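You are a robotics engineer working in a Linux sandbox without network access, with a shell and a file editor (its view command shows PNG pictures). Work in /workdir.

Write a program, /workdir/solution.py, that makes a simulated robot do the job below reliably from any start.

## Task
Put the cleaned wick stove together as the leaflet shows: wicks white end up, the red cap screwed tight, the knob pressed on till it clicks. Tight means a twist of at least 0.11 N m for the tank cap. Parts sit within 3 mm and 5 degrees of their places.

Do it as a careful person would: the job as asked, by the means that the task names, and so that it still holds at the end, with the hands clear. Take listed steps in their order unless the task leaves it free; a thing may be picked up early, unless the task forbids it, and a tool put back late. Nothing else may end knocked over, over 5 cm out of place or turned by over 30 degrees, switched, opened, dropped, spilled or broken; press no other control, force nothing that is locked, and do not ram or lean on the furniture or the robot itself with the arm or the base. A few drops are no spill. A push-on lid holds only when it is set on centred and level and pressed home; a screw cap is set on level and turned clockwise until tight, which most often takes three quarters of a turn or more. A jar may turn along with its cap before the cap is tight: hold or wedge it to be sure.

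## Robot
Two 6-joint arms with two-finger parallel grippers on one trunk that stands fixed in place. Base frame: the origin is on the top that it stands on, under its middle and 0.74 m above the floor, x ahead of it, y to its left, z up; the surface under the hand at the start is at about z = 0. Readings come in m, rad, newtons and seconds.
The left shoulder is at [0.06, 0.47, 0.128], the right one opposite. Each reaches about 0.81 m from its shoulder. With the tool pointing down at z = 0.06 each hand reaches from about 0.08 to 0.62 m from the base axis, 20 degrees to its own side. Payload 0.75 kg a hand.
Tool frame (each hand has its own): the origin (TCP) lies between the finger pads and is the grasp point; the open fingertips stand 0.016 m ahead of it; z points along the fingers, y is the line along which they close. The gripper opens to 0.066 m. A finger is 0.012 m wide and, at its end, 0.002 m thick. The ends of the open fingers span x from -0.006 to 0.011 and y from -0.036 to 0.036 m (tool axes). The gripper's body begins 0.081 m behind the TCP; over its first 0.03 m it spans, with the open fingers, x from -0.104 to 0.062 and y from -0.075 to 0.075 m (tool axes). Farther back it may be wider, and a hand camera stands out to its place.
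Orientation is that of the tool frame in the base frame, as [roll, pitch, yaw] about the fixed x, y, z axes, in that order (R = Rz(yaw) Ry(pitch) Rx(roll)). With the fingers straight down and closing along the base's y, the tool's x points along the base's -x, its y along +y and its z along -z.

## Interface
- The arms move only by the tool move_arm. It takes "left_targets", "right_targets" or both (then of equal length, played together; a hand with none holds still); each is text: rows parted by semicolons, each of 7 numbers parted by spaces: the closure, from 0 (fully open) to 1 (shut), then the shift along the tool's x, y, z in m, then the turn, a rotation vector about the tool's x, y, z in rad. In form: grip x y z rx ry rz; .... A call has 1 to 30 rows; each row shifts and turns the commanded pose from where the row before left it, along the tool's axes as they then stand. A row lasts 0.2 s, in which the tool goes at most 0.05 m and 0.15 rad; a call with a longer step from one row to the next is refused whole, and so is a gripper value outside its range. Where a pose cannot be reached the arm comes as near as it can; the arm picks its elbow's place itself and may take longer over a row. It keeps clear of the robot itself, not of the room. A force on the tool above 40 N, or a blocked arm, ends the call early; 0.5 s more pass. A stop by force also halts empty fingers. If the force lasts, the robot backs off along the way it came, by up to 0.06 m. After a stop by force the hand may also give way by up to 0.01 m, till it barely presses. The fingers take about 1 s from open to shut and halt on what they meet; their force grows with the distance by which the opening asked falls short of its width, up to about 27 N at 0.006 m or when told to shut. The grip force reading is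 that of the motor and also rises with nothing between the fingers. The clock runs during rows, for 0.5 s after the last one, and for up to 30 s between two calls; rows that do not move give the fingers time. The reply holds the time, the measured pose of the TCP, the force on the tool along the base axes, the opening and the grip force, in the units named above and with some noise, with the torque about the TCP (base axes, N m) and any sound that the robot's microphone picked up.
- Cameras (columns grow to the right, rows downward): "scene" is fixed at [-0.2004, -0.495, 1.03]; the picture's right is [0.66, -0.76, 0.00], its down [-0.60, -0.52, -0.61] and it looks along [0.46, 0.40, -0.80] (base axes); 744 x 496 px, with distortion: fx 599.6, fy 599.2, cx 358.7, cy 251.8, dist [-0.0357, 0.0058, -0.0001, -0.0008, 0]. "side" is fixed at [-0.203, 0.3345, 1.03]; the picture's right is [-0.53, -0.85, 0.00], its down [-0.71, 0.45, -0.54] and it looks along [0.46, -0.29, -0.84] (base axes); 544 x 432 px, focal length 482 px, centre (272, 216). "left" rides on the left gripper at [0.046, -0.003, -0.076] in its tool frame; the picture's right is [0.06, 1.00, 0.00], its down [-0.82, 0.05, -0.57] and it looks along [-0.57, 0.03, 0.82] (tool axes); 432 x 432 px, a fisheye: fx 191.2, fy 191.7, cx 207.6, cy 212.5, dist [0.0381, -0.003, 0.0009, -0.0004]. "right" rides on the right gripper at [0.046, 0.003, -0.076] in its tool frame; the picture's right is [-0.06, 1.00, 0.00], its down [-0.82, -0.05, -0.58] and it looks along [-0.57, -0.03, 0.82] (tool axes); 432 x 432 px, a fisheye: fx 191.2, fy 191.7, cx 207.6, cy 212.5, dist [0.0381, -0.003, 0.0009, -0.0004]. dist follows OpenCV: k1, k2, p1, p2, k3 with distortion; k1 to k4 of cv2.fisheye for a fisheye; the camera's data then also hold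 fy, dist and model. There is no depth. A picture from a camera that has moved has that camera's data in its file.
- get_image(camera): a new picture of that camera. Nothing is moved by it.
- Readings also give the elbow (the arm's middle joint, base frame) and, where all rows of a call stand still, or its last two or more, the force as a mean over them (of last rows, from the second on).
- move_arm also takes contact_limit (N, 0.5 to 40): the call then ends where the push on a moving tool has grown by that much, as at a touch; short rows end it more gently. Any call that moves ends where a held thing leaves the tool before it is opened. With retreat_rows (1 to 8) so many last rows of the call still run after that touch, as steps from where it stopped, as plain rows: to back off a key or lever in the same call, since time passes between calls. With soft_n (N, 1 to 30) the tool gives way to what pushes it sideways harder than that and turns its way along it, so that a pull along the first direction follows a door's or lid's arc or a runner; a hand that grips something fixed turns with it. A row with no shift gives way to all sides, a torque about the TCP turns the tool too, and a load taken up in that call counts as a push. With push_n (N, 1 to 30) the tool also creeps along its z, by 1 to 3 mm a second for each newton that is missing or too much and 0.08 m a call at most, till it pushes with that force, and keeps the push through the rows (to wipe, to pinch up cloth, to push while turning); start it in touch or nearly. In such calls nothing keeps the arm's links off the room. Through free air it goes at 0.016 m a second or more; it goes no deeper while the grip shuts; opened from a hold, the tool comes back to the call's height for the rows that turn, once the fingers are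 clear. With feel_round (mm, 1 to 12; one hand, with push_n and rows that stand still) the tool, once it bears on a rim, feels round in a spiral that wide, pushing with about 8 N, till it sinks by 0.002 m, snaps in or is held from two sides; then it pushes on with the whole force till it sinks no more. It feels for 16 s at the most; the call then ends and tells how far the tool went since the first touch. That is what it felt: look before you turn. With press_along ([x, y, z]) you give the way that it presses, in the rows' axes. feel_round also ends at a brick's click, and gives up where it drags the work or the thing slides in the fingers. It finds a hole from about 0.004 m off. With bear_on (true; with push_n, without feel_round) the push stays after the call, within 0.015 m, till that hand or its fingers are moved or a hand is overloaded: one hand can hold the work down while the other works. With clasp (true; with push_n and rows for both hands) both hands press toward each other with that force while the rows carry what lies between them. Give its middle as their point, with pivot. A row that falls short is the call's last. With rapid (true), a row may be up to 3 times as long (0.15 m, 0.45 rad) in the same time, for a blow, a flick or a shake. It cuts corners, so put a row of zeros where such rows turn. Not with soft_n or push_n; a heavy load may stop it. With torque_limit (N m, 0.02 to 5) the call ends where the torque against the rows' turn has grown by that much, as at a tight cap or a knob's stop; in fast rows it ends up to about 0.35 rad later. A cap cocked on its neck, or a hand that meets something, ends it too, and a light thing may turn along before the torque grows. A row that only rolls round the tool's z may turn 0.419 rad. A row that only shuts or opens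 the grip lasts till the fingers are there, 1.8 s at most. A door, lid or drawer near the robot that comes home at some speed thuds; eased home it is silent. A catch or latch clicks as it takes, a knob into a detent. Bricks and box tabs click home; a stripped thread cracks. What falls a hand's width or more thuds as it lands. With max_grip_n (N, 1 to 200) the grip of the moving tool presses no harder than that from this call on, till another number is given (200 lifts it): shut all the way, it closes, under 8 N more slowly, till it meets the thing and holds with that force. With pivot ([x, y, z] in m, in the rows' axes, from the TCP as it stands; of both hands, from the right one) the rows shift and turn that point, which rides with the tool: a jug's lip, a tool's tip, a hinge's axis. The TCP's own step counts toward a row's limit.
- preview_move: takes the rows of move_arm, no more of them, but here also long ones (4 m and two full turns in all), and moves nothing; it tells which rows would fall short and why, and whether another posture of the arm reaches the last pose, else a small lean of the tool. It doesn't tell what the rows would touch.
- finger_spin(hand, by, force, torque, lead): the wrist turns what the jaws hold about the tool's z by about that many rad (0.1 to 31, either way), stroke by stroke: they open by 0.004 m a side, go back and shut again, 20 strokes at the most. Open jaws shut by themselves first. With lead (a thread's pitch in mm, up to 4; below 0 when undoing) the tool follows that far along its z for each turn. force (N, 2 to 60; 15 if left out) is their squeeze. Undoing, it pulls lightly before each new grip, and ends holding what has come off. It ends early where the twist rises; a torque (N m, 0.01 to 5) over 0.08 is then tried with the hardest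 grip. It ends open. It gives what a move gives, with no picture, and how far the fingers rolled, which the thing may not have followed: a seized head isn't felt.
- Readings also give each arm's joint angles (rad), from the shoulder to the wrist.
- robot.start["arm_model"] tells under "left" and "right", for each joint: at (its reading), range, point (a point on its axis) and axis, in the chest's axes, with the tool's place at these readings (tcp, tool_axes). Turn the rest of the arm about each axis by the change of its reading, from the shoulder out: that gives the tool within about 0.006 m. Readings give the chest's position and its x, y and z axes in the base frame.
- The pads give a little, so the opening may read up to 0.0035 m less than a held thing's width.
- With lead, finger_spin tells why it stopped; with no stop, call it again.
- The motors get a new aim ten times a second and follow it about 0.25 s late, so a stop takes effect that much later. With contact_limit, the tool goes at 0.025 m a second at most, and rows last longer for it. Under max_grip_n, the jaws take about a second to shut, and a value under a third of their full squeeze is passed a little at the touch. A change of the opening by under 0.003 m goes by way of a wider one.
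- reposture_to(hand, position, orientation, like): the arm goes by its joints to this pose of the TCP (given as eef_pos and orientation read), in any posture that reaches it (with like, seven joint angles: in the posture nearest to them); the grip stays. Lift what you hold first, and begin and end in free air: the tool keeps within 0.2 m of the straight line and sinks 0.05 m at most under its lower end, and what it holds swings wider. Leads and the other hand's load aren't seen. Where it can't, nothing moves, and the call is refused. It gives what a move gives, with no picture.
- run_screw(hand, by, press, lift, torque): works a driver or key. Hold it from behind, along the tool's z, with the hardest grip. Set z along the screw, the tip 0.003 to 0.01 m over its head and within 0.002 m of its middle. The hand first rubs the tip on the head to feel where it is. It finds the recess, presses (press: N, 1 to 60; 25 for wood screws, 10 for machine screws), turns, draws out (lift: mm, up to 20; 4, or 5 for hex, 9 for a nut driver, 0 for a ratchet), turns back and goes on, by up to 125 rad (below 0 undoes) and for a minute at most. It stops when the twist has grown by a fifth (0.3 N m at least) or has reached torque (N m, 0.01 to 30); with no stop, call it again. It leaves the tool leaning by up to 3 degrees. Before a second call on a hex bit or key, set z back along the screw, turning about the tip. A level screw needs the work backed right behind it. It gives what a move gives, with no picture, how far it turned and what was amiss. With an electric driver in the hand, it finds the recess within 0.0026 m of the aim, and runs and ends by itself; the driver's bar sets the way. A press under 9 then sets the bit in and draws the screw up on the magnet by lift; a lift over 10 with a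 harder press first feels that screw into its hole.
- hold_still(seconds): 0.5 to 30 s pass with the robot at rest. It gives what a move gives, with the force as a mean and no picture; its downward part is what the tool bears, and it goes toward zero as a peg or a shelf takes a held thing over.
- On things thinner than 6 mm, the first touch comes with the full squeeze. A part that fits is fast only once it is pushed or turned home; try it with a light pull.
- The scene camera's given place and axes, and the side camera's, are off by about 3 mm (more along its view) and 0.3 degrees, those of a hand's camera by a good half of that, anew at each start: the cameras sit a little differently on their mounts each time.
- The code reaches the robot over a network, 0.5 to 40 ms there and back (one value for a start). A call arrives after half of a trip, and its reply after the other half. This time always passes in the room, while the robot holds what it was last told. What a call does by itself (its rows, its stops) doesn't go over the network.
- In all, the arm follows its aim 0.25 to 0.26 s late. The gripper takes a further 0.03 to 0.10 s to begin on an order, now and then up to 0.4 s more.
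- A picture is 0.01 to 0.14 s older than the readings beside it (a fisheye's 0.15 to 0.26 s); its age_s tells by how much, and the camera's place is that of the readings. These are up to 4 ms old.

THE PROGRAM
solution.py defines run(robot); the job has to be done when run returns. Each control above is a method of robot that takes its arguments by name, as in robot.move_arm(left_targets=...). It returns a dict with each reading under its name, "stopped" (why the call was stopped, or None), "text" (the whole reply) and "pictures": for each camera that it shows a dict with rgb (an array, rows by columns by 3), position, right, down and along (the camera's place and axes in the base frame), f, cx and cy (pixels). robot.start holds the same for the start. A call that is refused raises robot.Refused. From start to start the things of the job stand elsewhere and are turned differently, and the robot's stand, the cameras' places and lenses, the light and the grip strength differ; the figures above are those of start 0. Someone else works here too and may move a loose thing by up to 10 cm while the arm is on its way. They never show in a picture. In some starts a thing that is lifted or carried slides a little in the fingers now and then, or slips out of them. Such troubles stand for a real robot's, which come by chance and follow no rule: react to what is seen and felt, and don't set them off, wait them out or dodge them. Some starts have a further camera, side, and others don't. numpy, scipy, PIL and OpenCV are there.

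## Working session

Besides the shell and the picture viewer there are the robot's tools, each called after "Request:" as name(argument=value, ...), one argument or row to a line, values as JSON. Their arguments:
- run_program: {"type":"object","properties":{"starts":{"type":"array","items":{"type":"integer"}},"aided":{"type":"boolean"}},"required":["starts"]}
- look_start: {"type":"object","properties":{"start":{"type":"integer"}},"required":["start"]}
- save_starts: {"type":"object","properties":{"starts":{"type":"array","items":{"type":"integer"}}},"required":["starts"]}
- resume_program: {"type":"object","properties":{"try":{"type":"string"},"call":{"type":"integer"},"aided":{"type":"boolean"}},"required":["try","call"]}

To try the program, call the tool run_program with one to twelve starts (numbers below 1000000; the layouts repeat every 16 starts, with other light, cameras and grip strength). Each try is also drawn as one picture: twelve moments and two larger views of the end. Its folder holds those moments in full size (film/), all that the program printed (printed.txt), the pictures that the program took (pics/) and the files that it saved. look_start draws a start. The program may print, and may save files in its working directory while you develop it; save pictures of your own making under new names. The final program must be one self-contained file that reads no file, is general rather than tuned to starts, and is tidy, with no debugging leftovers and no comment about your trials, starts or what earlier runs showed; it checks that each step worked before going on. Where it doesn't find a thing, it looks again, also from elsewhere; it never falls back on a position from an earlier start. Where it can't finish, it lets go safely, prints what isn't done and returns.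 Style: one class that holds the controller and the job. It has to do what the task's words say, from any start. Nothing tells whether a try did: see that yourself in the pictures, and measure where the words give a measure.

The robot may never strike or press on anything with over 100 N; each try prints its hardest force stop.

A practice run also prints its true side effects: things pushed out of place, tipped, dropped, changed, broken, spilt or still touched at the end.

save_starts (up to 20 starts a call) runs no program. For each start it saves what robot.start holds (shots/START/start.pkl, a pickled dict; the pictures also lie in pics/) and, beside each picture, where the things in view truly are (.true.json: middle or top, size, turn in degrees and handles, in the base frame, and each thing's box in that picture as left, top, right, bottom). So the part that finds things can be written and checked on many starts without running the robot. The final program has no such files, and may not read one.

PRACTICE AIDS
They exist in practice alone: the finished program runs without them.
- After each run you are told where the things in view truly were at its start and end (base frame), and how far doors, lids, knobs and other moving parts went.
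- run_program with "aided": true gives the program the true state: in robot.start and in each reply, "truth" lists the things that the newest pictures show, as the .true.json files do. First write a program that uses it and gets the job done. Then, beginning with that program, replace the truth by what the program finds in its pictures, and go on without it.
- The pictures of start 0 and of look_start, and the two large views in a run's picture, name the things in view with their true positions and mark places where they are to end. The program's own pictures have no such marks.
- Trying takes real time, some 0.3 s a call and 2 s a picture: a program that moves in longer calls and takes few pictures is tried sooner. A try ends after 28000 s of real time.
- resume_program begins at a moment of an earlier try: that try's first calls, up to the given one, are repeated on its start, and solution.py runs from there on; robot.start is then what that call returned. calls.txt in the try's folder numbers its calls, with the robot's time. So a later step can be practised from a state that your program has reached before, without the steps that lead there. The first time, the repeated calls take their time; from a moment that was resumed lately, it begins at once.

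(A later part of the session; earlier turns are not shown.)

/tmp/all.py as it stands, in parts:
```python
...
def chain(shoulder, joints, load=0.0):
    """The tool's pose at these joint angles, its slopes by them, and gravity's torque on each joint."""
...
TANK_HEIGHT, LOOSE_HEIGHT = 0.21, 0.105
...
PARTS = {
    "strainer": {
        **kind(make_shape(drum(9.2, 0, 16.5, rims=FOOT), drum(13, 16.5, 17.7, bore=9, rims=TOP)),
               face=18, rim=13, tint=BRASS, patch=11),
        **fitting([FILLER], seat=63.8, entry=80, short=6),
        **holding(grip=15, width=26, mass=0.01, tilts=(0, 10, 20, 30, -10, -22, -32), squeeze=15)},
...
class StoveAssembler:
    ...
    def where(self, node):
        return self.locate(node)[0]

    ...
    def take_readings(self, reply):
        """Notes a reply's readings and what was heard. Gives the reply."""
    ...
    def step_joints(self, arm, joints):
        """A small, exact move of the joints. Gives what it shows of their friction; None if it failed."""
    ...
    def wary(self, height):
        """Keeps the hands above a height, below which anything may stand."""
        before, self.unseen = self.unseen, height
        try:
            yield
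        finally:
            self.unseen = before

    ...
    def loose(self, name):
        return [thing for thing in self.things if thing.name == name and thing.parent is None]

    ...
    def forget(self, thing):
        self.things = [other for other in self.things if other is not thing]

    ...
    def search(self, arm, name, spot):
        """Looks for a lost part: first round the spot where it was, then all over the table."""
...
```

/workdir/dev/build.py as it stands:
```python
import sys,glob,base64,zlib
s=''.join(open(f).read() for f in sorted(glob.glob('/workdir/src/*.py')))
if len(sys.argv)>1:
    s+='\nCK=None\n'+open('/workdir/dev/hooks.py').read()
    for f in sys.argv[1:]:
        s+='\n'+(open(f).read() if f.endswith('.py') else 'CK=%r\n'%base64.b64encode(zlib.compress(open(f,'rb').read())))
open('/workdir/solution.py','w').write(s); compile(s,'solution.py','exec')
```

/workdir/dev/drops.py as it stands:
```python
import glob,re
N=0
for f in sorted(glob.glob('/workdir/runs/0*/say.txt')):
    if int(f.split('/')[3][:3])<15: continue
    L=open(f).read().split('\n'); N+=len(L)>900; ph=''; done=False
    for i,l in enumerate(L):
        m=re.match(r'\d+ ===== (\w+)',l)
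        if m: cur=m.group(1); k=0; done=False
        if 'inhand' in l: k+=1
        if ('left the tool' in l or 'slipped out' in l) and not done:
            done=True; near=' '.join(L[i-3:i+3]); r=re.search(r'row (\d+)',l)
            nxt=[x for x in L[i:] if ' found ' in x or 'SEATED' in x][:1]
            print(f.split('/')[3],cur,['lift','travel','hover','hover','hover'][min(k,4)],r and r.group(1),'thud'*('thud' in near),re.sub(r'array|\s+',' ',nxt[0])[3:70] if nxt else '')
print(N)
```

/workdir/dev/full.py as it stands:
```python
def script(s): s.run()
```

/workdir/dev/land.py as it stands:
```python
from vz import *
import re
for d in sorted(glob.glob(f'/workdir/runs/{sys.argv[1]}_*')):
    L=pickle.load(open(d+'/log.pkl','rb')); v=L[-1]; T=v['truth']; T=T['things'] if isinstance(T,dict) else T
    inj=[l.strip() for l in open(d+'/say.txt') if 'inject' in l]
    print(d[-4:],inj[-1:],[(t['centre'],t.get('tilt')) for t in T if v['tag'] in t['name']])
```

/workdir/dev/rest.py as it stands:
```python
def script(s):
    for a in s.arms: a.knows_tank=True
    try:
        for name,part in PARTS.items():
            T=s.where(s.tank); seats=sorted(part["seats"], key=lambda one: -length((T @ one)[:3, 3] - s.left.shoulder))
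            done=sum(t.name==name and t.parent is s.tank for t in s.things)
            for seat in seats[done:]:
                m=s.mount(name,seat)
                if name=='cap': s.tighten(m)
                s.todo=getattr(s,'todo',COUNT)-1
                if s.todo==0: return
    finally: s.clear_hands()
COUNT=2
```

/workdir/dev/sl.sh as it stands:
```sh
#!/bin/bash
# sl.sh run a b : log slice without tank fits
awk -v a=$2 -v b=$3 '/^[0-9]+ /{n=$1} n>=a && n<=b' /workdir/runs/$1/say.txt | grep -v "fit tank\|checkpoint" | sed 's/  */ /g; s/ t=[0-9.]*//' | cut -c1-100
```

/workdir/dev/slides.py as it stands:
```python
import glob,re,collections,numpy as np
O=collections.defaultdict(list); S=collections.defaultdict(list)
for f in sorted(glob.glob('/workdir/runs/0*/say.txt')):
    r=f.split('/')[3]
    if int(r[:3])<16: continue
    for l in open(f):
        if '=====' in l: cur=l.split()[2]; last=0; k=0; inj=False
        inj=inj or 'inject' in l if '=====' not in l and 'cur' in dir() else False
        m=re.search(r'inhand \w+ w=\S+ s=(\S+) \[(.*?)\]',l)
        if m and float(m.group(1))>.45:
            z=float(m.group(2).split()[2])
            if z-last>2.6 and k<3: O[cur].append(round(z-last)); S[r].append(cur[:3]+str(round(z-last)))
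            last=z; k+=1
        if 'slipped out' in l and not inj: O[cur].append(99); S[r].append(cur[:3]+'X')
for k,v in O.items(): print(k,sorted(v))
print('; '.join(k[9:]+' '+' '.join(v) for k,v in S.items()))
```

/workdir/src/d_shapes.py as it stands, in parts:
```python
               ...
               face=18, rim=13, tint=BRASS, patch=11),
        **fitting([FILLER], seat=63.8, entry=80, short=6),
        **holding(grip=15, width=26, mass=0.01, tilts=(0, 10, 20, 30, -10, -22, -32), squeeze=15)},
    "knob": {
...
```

```bash
cd /workdir && python3 dev/slides.py | cut -c1-1500; python3 dev/drops.py; cd dev && python3 land.py 025
```

```text
outer [9, 99]
strainer [4, 99, 99]
knob [3, 3]
spreader [3, 6, 18, 99, 99, 99, 99]
stand [4, 4, 4, 5, 99, 99, 99, 99, 99, 99]
wick [4]
cap [3, 4]
ring [3, 6, 99, 99]
inner [10]
middle [4, 99, 99, 99]
11 outX; 12 str4 kno3 spr6; 15 sprX staX; 17 strX; 19 wic4; 20 cap4; 24 rinX inn10; 34 staX; 37 staX sta4; 38 spr3; 41 sta4; 48 kno3; 52 midX; 53 midX; 65 sta4; 70 sprX sta5; 74 mid4 out9; 76 sprX; 79 staX; 81 staX; 2016 midX staX; 2017 rin3; 2018 rin6; 2019 rinX spr18 sprX; 3013 cap3; 3018 strX
015_start5 ring travel 1   SEATED ring [0.9 0.7 1.6] [0.7 -0.3 0.5]
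016_start11 outer travel 8   SEATED outer [0.3 0.8 -1.1] [0.1 -0.1 0.0]
016_start15 spreader travel 10 thud  SEATED spreader [0.5 0.9 -0.9] [-0.2 0.7 0.0]
016_start15 stand lift 5   SEATED stand [-0.2 0.8 -0.3] [-0.1 0.1 0.2]
016_start17 strainer lift 4  
016_start24 ring travel 1   SEATED ring [1.0 0.9 1.9] [0.2 -0.2 0.2]
017_start34 stand travel 11   found stand False [ ([398.1, 269.7, 4.8])] 
018_start37 stand lift 5   found stand False [ ([398.2, 246.3, 3.3])] 
020_start52 middle lift 5   found middle False [ ([437.1, -522.2, 2.6])] 
020_start53 middle lift None   found middle False [ ([454.5, -485.7, 3.6])] 
022_start70 spreader lift None   found spreader False [ ([190.3, -284.7, 1.3])] 
022_start76 spreader travel 18 thud  found spreader False [ ([208.5, -325.7, 1.7])] 
022_start79 stand travel 9   found stand False [ ([391.9, 229.7, 3.0])] 
022_start81 stand lift 5   found stand False [ ([401.5, 252.4, 1.2])] 
024_start2016 middle lift 5   found middle False [ ([457.0, -476.1, 4.5])] 
024_start2016 stand travel 27 thud  found stand False [] NOTE missing
024_start2019 ring lift None   found ring False [ ([253.9, -494.6, 4.1])] 
024_start2019 spreader hover None   SEATED spreader [0.0 0.0 0.0] [-0.0 0.0 -0.0]
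025_start3008 inner travel None  
025_start3009 outer travel None thud 
025_start3010 spreader travel None thud 
025_start3011 spreader travel None   UNSEATED spreader [0.0 -0.0 0.0] [-0.0 -0.0 -0.0]
025_start3012 inner travel None thud 
025_start3013 inner travel None   UNSEATED inner [0.0 0.0 -0.0] [0.0 0.0 0.0]
025_start3014 middle travel None thud 
025_start3015 inner travel None thud 
025_start3016 ring travel None thud 
025_start3018 strainer travel 11 thud 
025_start3021 inner travel None thud  UNSEATED inner [-0.0 0.0 0.0] [0.0 0.0 0.0]
025_start3023 ring travel None thud 
67
3008 ['710 NOTE inject inner 11 16 [347.8 -187.1 187.3]'] [([0.332, -0.34, 0.042], 90)]
3009 ['862 NOTE inject outer 38 57 [369.9 -185.8 228.4]'] [([0.425, -0.267, 0.088], 99)]
3010 ['773 NOTE inject spreader 20 35 [403.9 -220.6 252.3]'] [([0.418, -0.199, 0.028], 131)]
3011 ['773 NOTE inject spreader 18 21 [313.5 -77.1 250.1]'] [([0.31, -0.076, 0.196], 0)]
3012 ['721 NOTE inject inner 8 15 [169.5 -78.1 177.7]'] [([0.139, -0.11, 0.035], 0)]
3013 ['710 NOTE inject inner 12 15 [267.7 -52.5 174.0]'] [([0.166, -0.006, 0.035], 180)]
3014 ['837 NOTE inject middle 15 26 [443.7 -331.0 240.8]'] [([0.409, -0.333, 0.078], 51)]
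3015 ['713 NOTE inject inner 8 17 [141.5 -168.0 184.3]'] [([0.226, -0.22, 0.035], 0)]
3016 ['304 NOTE inject ring 16 29 [348.9 -286.5 268.4]'] [([0.309, -0.253, 0.104], 19)]
3018 [] [([0.154, 0.268, 0.011], 78)]
3021 ['730 NOTE inject inner 13 15 [283.0 -76.3 178.9]'] [([-1.167, 0.419, -0.705], 180)]
3023 ['306 NOTE inject ring 9 30 [284.9 -445.6 232.7]'] [([0.29, -0.444, 0.024], 0)]
```

```bash
cd /workdir && python3 - <<'E'
p='src/d_shapes.py'; s=open(p).read()
s=s.replace("seat=63.8, entry=80, short=6","seat=63.8, entry=80, short=9").replace("grip=15, width=26","grip=12, width=26")
open(p,'w').write(s)
E
python3 dev/build.py dev/full.py
```

```text
(no output)
```

Request:
run_program(
  starts=[2016,3018,103,2019],
  aided=true,
)

```text
start 2016: the program ran to its end; ended at 1077 s after 925 calls; force stops 0; side effects: none; picture: runs/026_start2016/film.png
truly, at the start (base frame, m): fuel strainer middle [0.12, -0.015, 0.009], turned 96.0 degrees; burner ring middle [0.271, -0.459, 0.024], turned -90.0 degrees; stove wick middle [0.258, 0.378, 0.038], turned -94.0 degrees; stove wick middle [0.255, 0.344, 0.038], turned -94.0 degrees; stove wick middle [0.253, 0.309, 0.038], turned -94.0 degrees; stove wick middle [0.251, 0.274, 0.038], turned -94.0 degrees; stove wick middle [0.248, 0.239, 0.038], turned -94.0 degrees; stove wick middle [0.246, 0.204, 0.038], turned -94.0 degrees; stove wick middle [0.244, 0.169, 0.038], turned -94.0 degrees; stove wick middle [0.242, 0.134, 0.038], turned -94.0 degrees; inner sleeve middle [0.319, -0.295, 0.039], turned -90.0 degrees; middle sleeve middle [0.458, -0.481, 0.047], turned -90.0 degrees; outer sleeve middle [0.447, -0.325, 0.054], turned -90.0 degrees; flame spreader middle [0.083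, -0.135, 0.014], turned -34.0 degrees; pot stand middle [0.399, 0.246, 0.02], turned -94.0 degrees; tank cap middle [0.197, 0.26, 0.013], turned -94.0 degrees
truly, at the end (base frame, m): fuel strainer middle [0.239, -0.116, 0.073], turned 33.0 degrees; burner ring middle [0.336, -0.075, 0.128], turned -44.0 degrees; stove wick middle [0.315, -0.033, 0.114], turned 175.0 degrees; stove wick middle [0.289, -0.059, 0.114], turned -136.0 degrees; stove wick middle [0.352, -0.032, 0.114], turned -103.0 degrees; stove wick middle [0.291, -0.096, 0.114], turned -74.0 degrees; stove wick middle [0.379, -0.057, 0.114], turned -77.0 degrees; stove wick middle [0.317, -0.121, 0.114], turned -75.0 degrees; stove wick middle [0.379, -0.094, 0.114], turned -64.0 degrees; stove wick middle [0.354, -0.121, 0.114], turned -63.0 degrees; inner sleeve middle [0.335, -0.075, 0.147], turned -58.0 degrees; middle sleeve middle [0.335, -0.075, 0.155], turned -59.0 degrees; outer sleeve middle [0.336, -0.077, 0.162], turned -44.0 degrees; flame spreader middle [0.336, -0.075, 0.188], turned -63.0 degrees; pot stand middle [0.329, -0.085, 0.216], turned 151.0 degrees; tank cap middle [0.238, -0.116, 0.08], turned -152.0 degrees
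The stove is put together.

start 3018: the program ran to its end; ended at 1064 s after 941 calls; force stops 0; side effects: none; picture: runs/026_start3018/film.png
truly, at the start (base frame, m): fuel strainer middle [0.065, 0.259, 0.009], turned 109.0 degrees; burner ring middle [0.236, -0.465, 0.024], turned -97.0 degrees; stove wick middle [0.263, 0.368, 0.038], turned -90.0 degrees; stove wick middle [0.263, 0.333, 0.038], turned -90.0 degrees; stove wick middle [0.263, 0.298, 0.038], turned -90.0 degrees; stove wick middle [0.263, 0.263, 0.038], turned -90.0 degrees; stove wick middle [0.263, 0.228, 0.038], turned -90.0 degrees; stove wick middle [0.263, 0.193, 0.038], turned -90.0 degrees; stove wick middle [0.263, 0.158, 0.038], turned -90.0 degrees; stove wick middle [0.263, 0.123, 0.038], turned -90.0 degrees; inner sleeve middle [0.258, -0.293, 0.039], turned -78.0 degrees; middle sleeve middle [0.419, -0.51, 0.047], turned -97.0 degrees; outer sleeve middle [0.427, -0.354, 0.054], turned -97.0 degrees; flame spreader middle [0.109, -0.166, 0.014], turned -24.0 degrees; pot stand middle [0.413, 0.245, 0.02], turned -90.0 degrees; tank cap middle [0.225, 0.243, 0.013], turned -84.0 degrees
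truly, at the end (base frame, m): fuel strainer middle [0.238, -0.114, 0.073], turned 76.0 degrees; burner ring middle [0.335, -0.075, 0.128], turned -44.0 degrees; stove wick middle [0.317, -0.032, 0.114], turned 173.0 degrees; stove wick middle [0.29, -0.058, 0.114], turned -71.0 degrees; stove wick middle [0.352, -0.032, 0.114], turned -89.0 degrees; stove wick middle [0.291, -0.095, 0.114], turned -74.0 degrees; stove wick middle [0.379, -0.057, 0.114], turned -73.0 degrees; stove wick middle [0.317, -0.12, 0.114], turned -73.0 degrees; stove wick middle [0.38, -0.094, 0.114], turned -59.0 degrees; stove wick middle [0.353, -0.12, 0.114], turned -56.0 degrees; inner sleeve middle [0.336, -0.075, 0.147], turned -62.0 degrees; middle sleeve middle [0.335, -0.075, 0.155], turned -66.0 degrees; outer sleeve middle [0.335, -0.075, 0.162], turned -51.0 degrees; flame spreader middle [0.336, -0.074, 0.188], turned -40.0 degrees; pot stand middle [0.33, -0.085, 0.216], turned 151.0 degrees; tank cap middle [0.238, -0.115, 0.08], turned -158.0 degrees
The stove is put together.

start 103: the program ran to its end; ended at 1119 s after 966 calls; force stops 0; side effects: none; picture: runs/026_start103/film.png
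truly, at the start (base frame, m): fuel strainer middle [0.36, 0.111, 0.013], turned 178.0 degrees; burner ring middle [0.247, -0.466, 0.024], turned 7.0 degrees; stove wick middle [0.244, 0.364, 0.038], turned -87.0 degrees; stove wick middle [0.246, 0.329, 0.038], turned -87.0 degrees; stove wick middle [0.248, 0.294, 0.038], turned -87.0 degrees; stove wick middle [0.25, 0.259, 0.038], turned -87.0 degrees; stove wick middle [0.252, 0.224, 0.038], turned -87.0 degrees; stove wick middle [0.253, 0.189, 0.038], turned -87.0 degrees; stove wick middle [0.255, 0.154, 0.038], turned -87.0 degrees; stove wick middle [0.257, 0.12, 0.038], turned -87.0 degrees; inner sleeve middle [0.106, -0.196, 0.035], turned 86.0 degrees; middle sleeve middle [0.439, -0.502, 0.047], turned -89.0 degrees; outer sleeve middle [0.426, -0.346, 0.054], turned -89.0 degrees; flame spreader middle [0.11, -0.085, 0.014], turned 7.0 degrees; pot stand middle [0.4, 0.25, 0.02], turned -87.0 degrees; tank cap middle [0.198, 0.239, 0.013], turned -87.0 degrees
truly, at the end (base frame, m): burner ring middle [0.336, -0.075, 0.128], turned 45.0 degrees; stove wick middle [0.316, -0.032, 0.114], turned -177.0 degrees; stove wick middle [0.29, -0.059, 0.114], turned -87.0 degrees; stove wick middle [0.353, -0.032, 0.114], turned -74.0 degrees; stove wick middle [0.291, -0.095, 0.114], turned -89.0 degrees; stove wick middle [0.379, -0.058, 0.114], turned -74.0 degrees; stove wick middle [0.317, -0.12, 0.114], turned -73.0 degrees; stove wick middle [0.38, -0.094, 0.114], turned -74.0 degrees; stove wick middle [0.354, -0.12, 0.114], turned -46.0 degrees; inner sleeve middle [0.336, -0.075, 0.147], turned 72.0 degrees; middle sleeve middle [0.336, -0.075, 0.155], turned -59.0 degrees; outer sleeve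 middle [0.335, -0.076, 0.162], turned -44.0 degrees; flame spreader middle [0.337, -0.074, 0.188], turned 17.0 degrees; pot stand middle [0.345, -0.076, 0.216], turned -90.0 degrees; tank cap middle [0.238, -0.114, 0.08], turned -175.0 degrees; wick knob middle [0.237, -0.04, 0.091], turned -162.0 degrees
Trying again: the spreader slipped out of the fingers.
The stove is put together.

start 2019: the program ran to its end; ended at 1068 s after 929 calls; force stops 0; side effects: none; picture: runs/026_start2019/film.png
truly, at the start (base frame, m): fuel strainer middle [0.135, 0.236, 0.009], turned -169.0 degrees; burner ring middle [0.246, -0.493, 0.024], turned -94.0 degrees; stove wick middle [0.263, 0.367, 0.038], turned -90.0 degrees; stove wick middle [0.263, 0.332, 0.038], turned -90.0 degrees; stove wick middle [0.263, 0.297, 0.038], turned -90.0 degrees; stove wick middle [0.263, 0.262, 0.038], turned -90.0 degrees; stove wick middle [0.263, 0.227, 0.038], turned -90.0 degrees; stove wick middle [0.263, 0.192, 0.038], turned -90.0 degrees; stove wick middle [0.263, 0.157, 0.038], turned -90.0 degrees; stove wick middle [0.263, 0.122, 0.038], turned -90.0 degrees; inner sleeve middle [0.305, -0.333, 0.039], turned -94.0 degrees; middle sleeve middle [0.431, -0.528, 0.047], turned -94.0 degrees; outer sleeve middle [0.431, -0.372, 0.054], turned -94.0 degrees; flame spreader middle [0.137, -0.161, 0.014], turned -46.0 degrees; pot stand middle [0.413, 0.245, 0.02], turned -90.0 degrees; tank cap middle [0.21, 0.245, 0.013], turned -90.0 degrees
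truly, at the end (base frame, m): fuel strainer middle [0.238, -0.114, 0.073], turned 175.0 degrees; burner ring middle [0.336, -0.075, 0.128], turned -44.0 degrees; stove wick middle [0.315, -0.032, 0.114], turned -176.0 degrees; stove wick middle [0.29, -0.058, 0.114], turned -89.0 degrees; stove wick middle [0.352, -0.032, 0.114], turned -89.0 degrees; stove wick middle [0.29, -0.094, 0.114], turned -73.0 degrees; stove wick middle [0.317, -0.121, 0.114], turned -74.0 degrees; stove wick middle [0.38, -0.094, 0.114], turned -74.0 degrees; stove wick middle [0.354, -0.12, 0.114], turned -59.0 degrees; inner sleeve middle [0.336, -0.075, 0.147], turned -64.0 degrees; middle sleeve middle [0.336, -0.074, 0.155], turned -65.0 degrees; outer sleeve middle [0.336, -0.076, 0.162], turned -49.0 degrees; flame spreader middle [0.336, -0.075, 0.188], turned -61.0 degrees; pot stand middle [0.344, -0.075, 0.216], turned -89.0 degrees; tank cap middle [0.238, -0.114, 0.08], turned -150.0 degrees; wick knob middle [0.237, -0.04, 0.091], turned -179.0 degrees
The stove is put together.
```

```bash
cd /workdir && python3 dev/ev.py 026; bash dev/sl.sh 024_start2016 886 925 | grep -v "look\|fit" | head -40; for s in 3012 3015 3023; do grep -n "inject\|MISHAP" runs/025_start$s/say.txt; ls runs/025_start$s | grep ck_ | sort -t_ -k2 -n | tail -1; done
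```

```text
026_start103 st [131 slid knob 0,-0,2,1,8,-0] kn ca [308 slid ring -0,-0,4,-1,1,-0] ri wi wi wi wi wi wi wi wi in [764  stopped in row 9 (right hand): the held thing left the tool] [765 MISHAP the spreader slipped out of the fingers] sp mi ou st
026_start2016 st [127 slid knob -2,-0,-0,2,8,-0] kn ca [320 slid ring 0,-0,4,0,-1,-0] ri wi wi wi wi [546 slid wick -0,0,-1,0,6,-0] wi wi wi wi in sp mi ou [899 slid stand 2,-1,5,3,-0,-1] st
026_start2019 st kn ca ri wi wi wi wi wi wi wi wi in sp mi ou st
026_start3018 st kn ca ri wi wi wi wi wi wi wi wi in [800 slid spreader 1,-0,4,0,-3,-0] sp mi ou st
886 at outer [-0.1 0.5 -0.0] [0.1 -0.1 -0.0] F [-4.3 -4.6 -3.3]
886 SEATED outer [0.0 0.0 0.0] [0.0 0.0 0.0]
886 ===== stand left tilt 25 cost 0.45 [387.1 248.3 1.9]
886 travel right [202.8 -152.0 372.0] 9 poses 0.1s worst 0.00
887 travel left [379.6 171.9 74.3] 18 poses 0.1s worst 0.00
893 settle 2 . [-1.5 4.3 -5.0] [-1.2 0.6 -1.1]
897 settle 1 . [-0.8 -1.2 0.2] [-0.0 -0.6 0.4]
901 inhand stand w=51.8 s=0.53 [0.3 0.3 -0.7] [1.4 0.2 -0.6]
903 travel left [267.3 -36.3 278.9] 34 poses 0.3s worst 0.00
904 >> move_arm stopped in row 27 (left hand): the held thing left the tool; the commanded pose is n
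905 MISHAP the stand slipped out of the fingers
906 travel right [311.0 -370.4 270.0] 12 poses 0.0s worst 0.00
907 travel left [405.1 149.9 245.0] 10 poses 0.0s worst 0.00
910 travel left [395.6 112.5 245.0] 11 poses 0.0s worst 0.00
913 travel left [441.7 162.1 245.0] 22 poses 0.1s worst 0.00
916 found stand False [] NOTE missing
916 found stand True [] NOTE missing
916 travel left [156.3 59.3 235.2] 13 poses 0.0s worst 0.00
919 travel left [266.4 256.3 235.2] 10 poses 0.0s worst 0.00
922 travel left [401.7 185.6 235.2] 7 poses 0.0s worst 0.00
925 travel left [458.7 431.5 235.2] 11 poses 0.0s worst 0.00
869:721 NOTE inject inner 8 15 [169.5 -78.1 177.7]
871:722 MISHAP the inner slipped out of the fingers
ck_705.pkl
868:713 NOTE inject inner 8 17 [141.5 -168.0 184.3]
870:714 MISHAP the inner slipped out of the fingers
ck_695.pkl
316:306 NOTE inject ring 9 30 [284.9 -445.6 232.7]
318:307 MISHAP the ring slipped out of the fingers
ck_290.pkl
```

```bash
cd /workdir && cat > dev/lost.py <<'E'
_rest=script
def script(s):
    s.take_readings(s.robot.start)
    for a in s.arms:
        a.knows_tank=True; a.closure=0.; a.command=chain(a.shoulder,a.joints).tool; s.step_joints(a,a.joints)
    name=next(n for n in PARTS if s.loose(n)); part=s.loose(name)[0]; s.tag=name
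    arm=s.left if s.where(part)[1,3]>0 else s.right
    s.forget(part)
    with s.wary(LOOSE_HEIGHT): s.search(arm,name,s.where(arm)[:3,3])
    _rest(s)
E
python3 dev/build.py dev/rest.py dev/lost.py runs/024_start2016/ck_886.pkl; sed -n 903,908p runs/024_start2016/calls.txt | cut -c1-100
```

```text
903 1075.9 s get_image
904 1082.4 s move_arm
905 1083.1 s reposture_to
906 1084.7 s move_arm
907 1087.6 s move_arm
908 1090.3 s move_arm
```

Request:
resume_program(
  try="024_start2016",
  call=906,
  aided=true,
)

```text
start 2016: the program ran to its end; ended at 1173 s after 66 calls; force stops 1, the hardest at 40 N; side effects: none; picture: runs/027_start2016/film.png
truly, at the start (base frame, m): fuel strainer middle [0.12, -0.015, 0.009], turned 96.0 degrees; burner ring middle [0.271, -0.459, 0.024], turned -90.0 degrees; stove wick middle [0.258, 0.378, 0.038], turned -94.0 degrees; stove wick middle [0.255, 0.344, 0.038], turned -94.0 degrees; stove wick middle [0.253, 0.309, 0.038], turned -94.0 degrees; stove wick middle [0.251, 0.274, 0.038], turned -94.0 degrees; stove wick middle [0.248, 0.239, 0.038], turned -94.0 degrees; stove wick middle [0.246, 0.204, 0.038], turned -94.0 degrees; stove wick middle [0.244, 0.169, 0.038], turned -94.0 degrees; stove wick middle [0.242, 0.134, 0.038], turned -94.0 degrees; inner sleeve middle [0.319, -0.295, 0.039], turned -90.0 degrees; middle sleeve middle [0.458, -0.481, 0.047], turned -90.0 degrees; outer sleeve middle [0.447, -0.325, 0.054], turned -90.0 degrees; flame spreader middle [0.083, -0.135, 0.014], turned -34.0 degrees; pot stand middle [0.399, 0.246, 0.02], turned -94.0 degrees; tank cap middle [0.197, 0.26, 0.013], turned -94.0 degrees
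truly, at the end (base frame, m): fuel strainer middle [0.238, -0.116, 0.073], turned 35.0 degrees; burner ring middle [0.335, -0.076, 0.128], turned -44.0 degrees; stove wick middle [0.315, -0.033, 0.114], turned 176.0 degrees; stove wick middle [0.29, -0.06, 0.114], turned -137.0 degrees; stove wick middle [0.352, -0.032, 0.114], turned -94.0 degrees; stove wick middle [0.291, -0.096, 0.114], turned -77.0 degrees; stove wick middle [0.378, -0.058, 0.114], turned -76.0 degrees; stove wick middle [0.317, -0.122, 0.114], turned -75.0 degrees; stove wick middle [0.38, -0.095, 0.114], turned -64.0 degrees; stove wick middle [0.354, -0.121, 0.114], turned -63.0 degrees; inner sleeve middle [0.335, -0.076, 0.147], turned -59.0 degrees; middle sleeve middle [0.334, -0.076, 0.155], turned -57.0 degrees; outer sleeve middle [0.334, -0.077, 0.162], turned -42.0 degrees; flame spreader middle [0.335, -0.077, 0.188], turned -63.0 degrees; pot stand middle [0.329, -0.085, 0.216], turned 151.0 degrees; tank cap middle [0.238, -0.116, 0.08], turned -148.0 degrees
```

```bash
cd /workdir && bash dev/sl.sh 027_start2016 0 2000 | grep -v "look\|fit\|travel\|settle" | head -30; bash dev/sl.sh 024_start2016 137 200 | grep -v "look\|fit " | head -50
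```

```text
898 found stand [481.7 119.3 7.8 5.5] TRUE [479.0 108.0 26.0] 6
898 ===== stand left tilt 25 cost 0.48 [481.7 119.3 7.8]
914 inhand stand w=51.8 s=0.50 [-0.9 -0.7 -0.3] [-0.3 -0.1 0.7]
923 inhand stand w=51.8 s=0.52 [-0.9 -0.7 0.1] [-0.5 -0.1 0.6]
923 at stand [-0.8 0.8 35.6] [0.7 0.7 1.1] F [-3.0 5.6 -6.8]
934 inhand stand w=51.8 s=0.51 [-0.8 -0.9 0.1] [-0.5 0.1 0.6]
941 at stand [0.1 -0.2 6.0] [-0.1 0.2 0.2] F [6.0 -8.9 0.5]
942 at stand [-0.1 0.2 -0.4] [-0.3 0.0 -0.0] F [3.6 -7.2 -0.2]
944 inhand stand w=51.8 s=0.49 [-0.9 -0.9 0.1] [-0.5 0.1 0.6]
944 at stand [-0.2 0.3 -0.0] [-0.2 -0.2 -0.0] F [0.7 -2.1 -4.3]
950 at stand [-0.0 0.3 -0.4] [-0.2 0.2 -0.0] F [-3.9 6.1 -3.6]
950 SEATED stand [0.0 0.0 0.0] [0.0 0.0 0.0]
left offsets [-0.6 0.8 -0.5 2.1 0.4 -0.6] flex [0.0 -0.2 0.8 -6.9 -0.3 -0.0] cam [-2.5 0.6 1.6 -1.5 
right offsets [0.2 -0.1 -0.0 0.1 -0.7 -1.6] flex [0.0 0.3 0.6 -10.4 -2.2 0.2] cam [-0.1 1.5 0.5 -2.2
cpu 13.586805148
137 at knob [0.3 -0.3 0.2] [-0.2 0.0 -0.0] F [-0.4 -0.8 -2.1]
137 SEATED knob [0.0 0.0 0.0] [0.0 0.0 0.0]
137 ===== cap left tilt 20 cost 0.59 [194.6 262.2 1.9]
137 travel right [73.8 -212.0 184.3] 4 poses 0.0s worst 0.00
138 travel left [193.6 262.4 60.3] 26 poses 0.2s worst 0.01
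142 settle 0 . [0.2 -1.0 1.7] [0.2 -1.0 1.7]
147 settle 2 . [0.5 -1.2 1.7] [-0.6 -0.2 -0.5]
151 inhand cap w=34.6 s=0.63 [0.5 0.0 -0.7] [-0.5 -0.4 0.6]
153 travel left [238.2 -110.6 131.1] 23 poses 0.2s worst 0.03
158 inhand cap w=34.6 s=0.77 [0.9 -0.2 -0.9] [0.2 2.8 0.6]
158 at cap [-0.2 0.2 29.6] [2.8 1.5 -0.3] F [3.1 -8.3 0.8]
162 settle 3 . [-0.7 0.6 3.4] [0.4 -0.2 0.6]
166 inhand cap w=34.6 s=0.73 [0.8 -0.1 -0.8] [0.3 3.0 0.9]
170 settle 4 . [-0.7 -0.8 -3.1] [0.5 -0.0 -0.1]
173 >> move_arm stopped in row 1 (left hand): the force on the tool passed its limit at 40 N (the re
174 at cap [0.2 -1.2 1.5] [0.2 -0.3 -0.2] F [-1.4 2.4 -1.4]
176 inhand cap w=34.2 s=0.72 [1.7 0.0 -1.3] [0.2 5.3 0.9]
176 at cap [0.2 0.4 1.8] [2.6 0.3 -0.2] F [-1.3 2.7 -1.0]
182 at cap [0.2 -0.2 0.2] [-0.0 -0.1 0.0] F [0.7 -1.9 -1.3]
182 SEATED cap [0.0 0.0 0.0] [0.0 0.0 0.0]
182 travel left [136.4 34.0 210.2] 11 poses 0.0s worst 0.00
185 travel right [232.3 -108.9 135.2] 33 poses 0.1s worst 0.00
194 settle 1 . [-0.7 -1.6 -2.3] [-0.0 0.4 -0.0]
198 settle 0 . [0.4 -0.6 -0.5] [0.4 -0.6 -0.5]
```

```bash
cd /workdir && python3 dev/build.py dev/full.py
```

```text
(no output)
```

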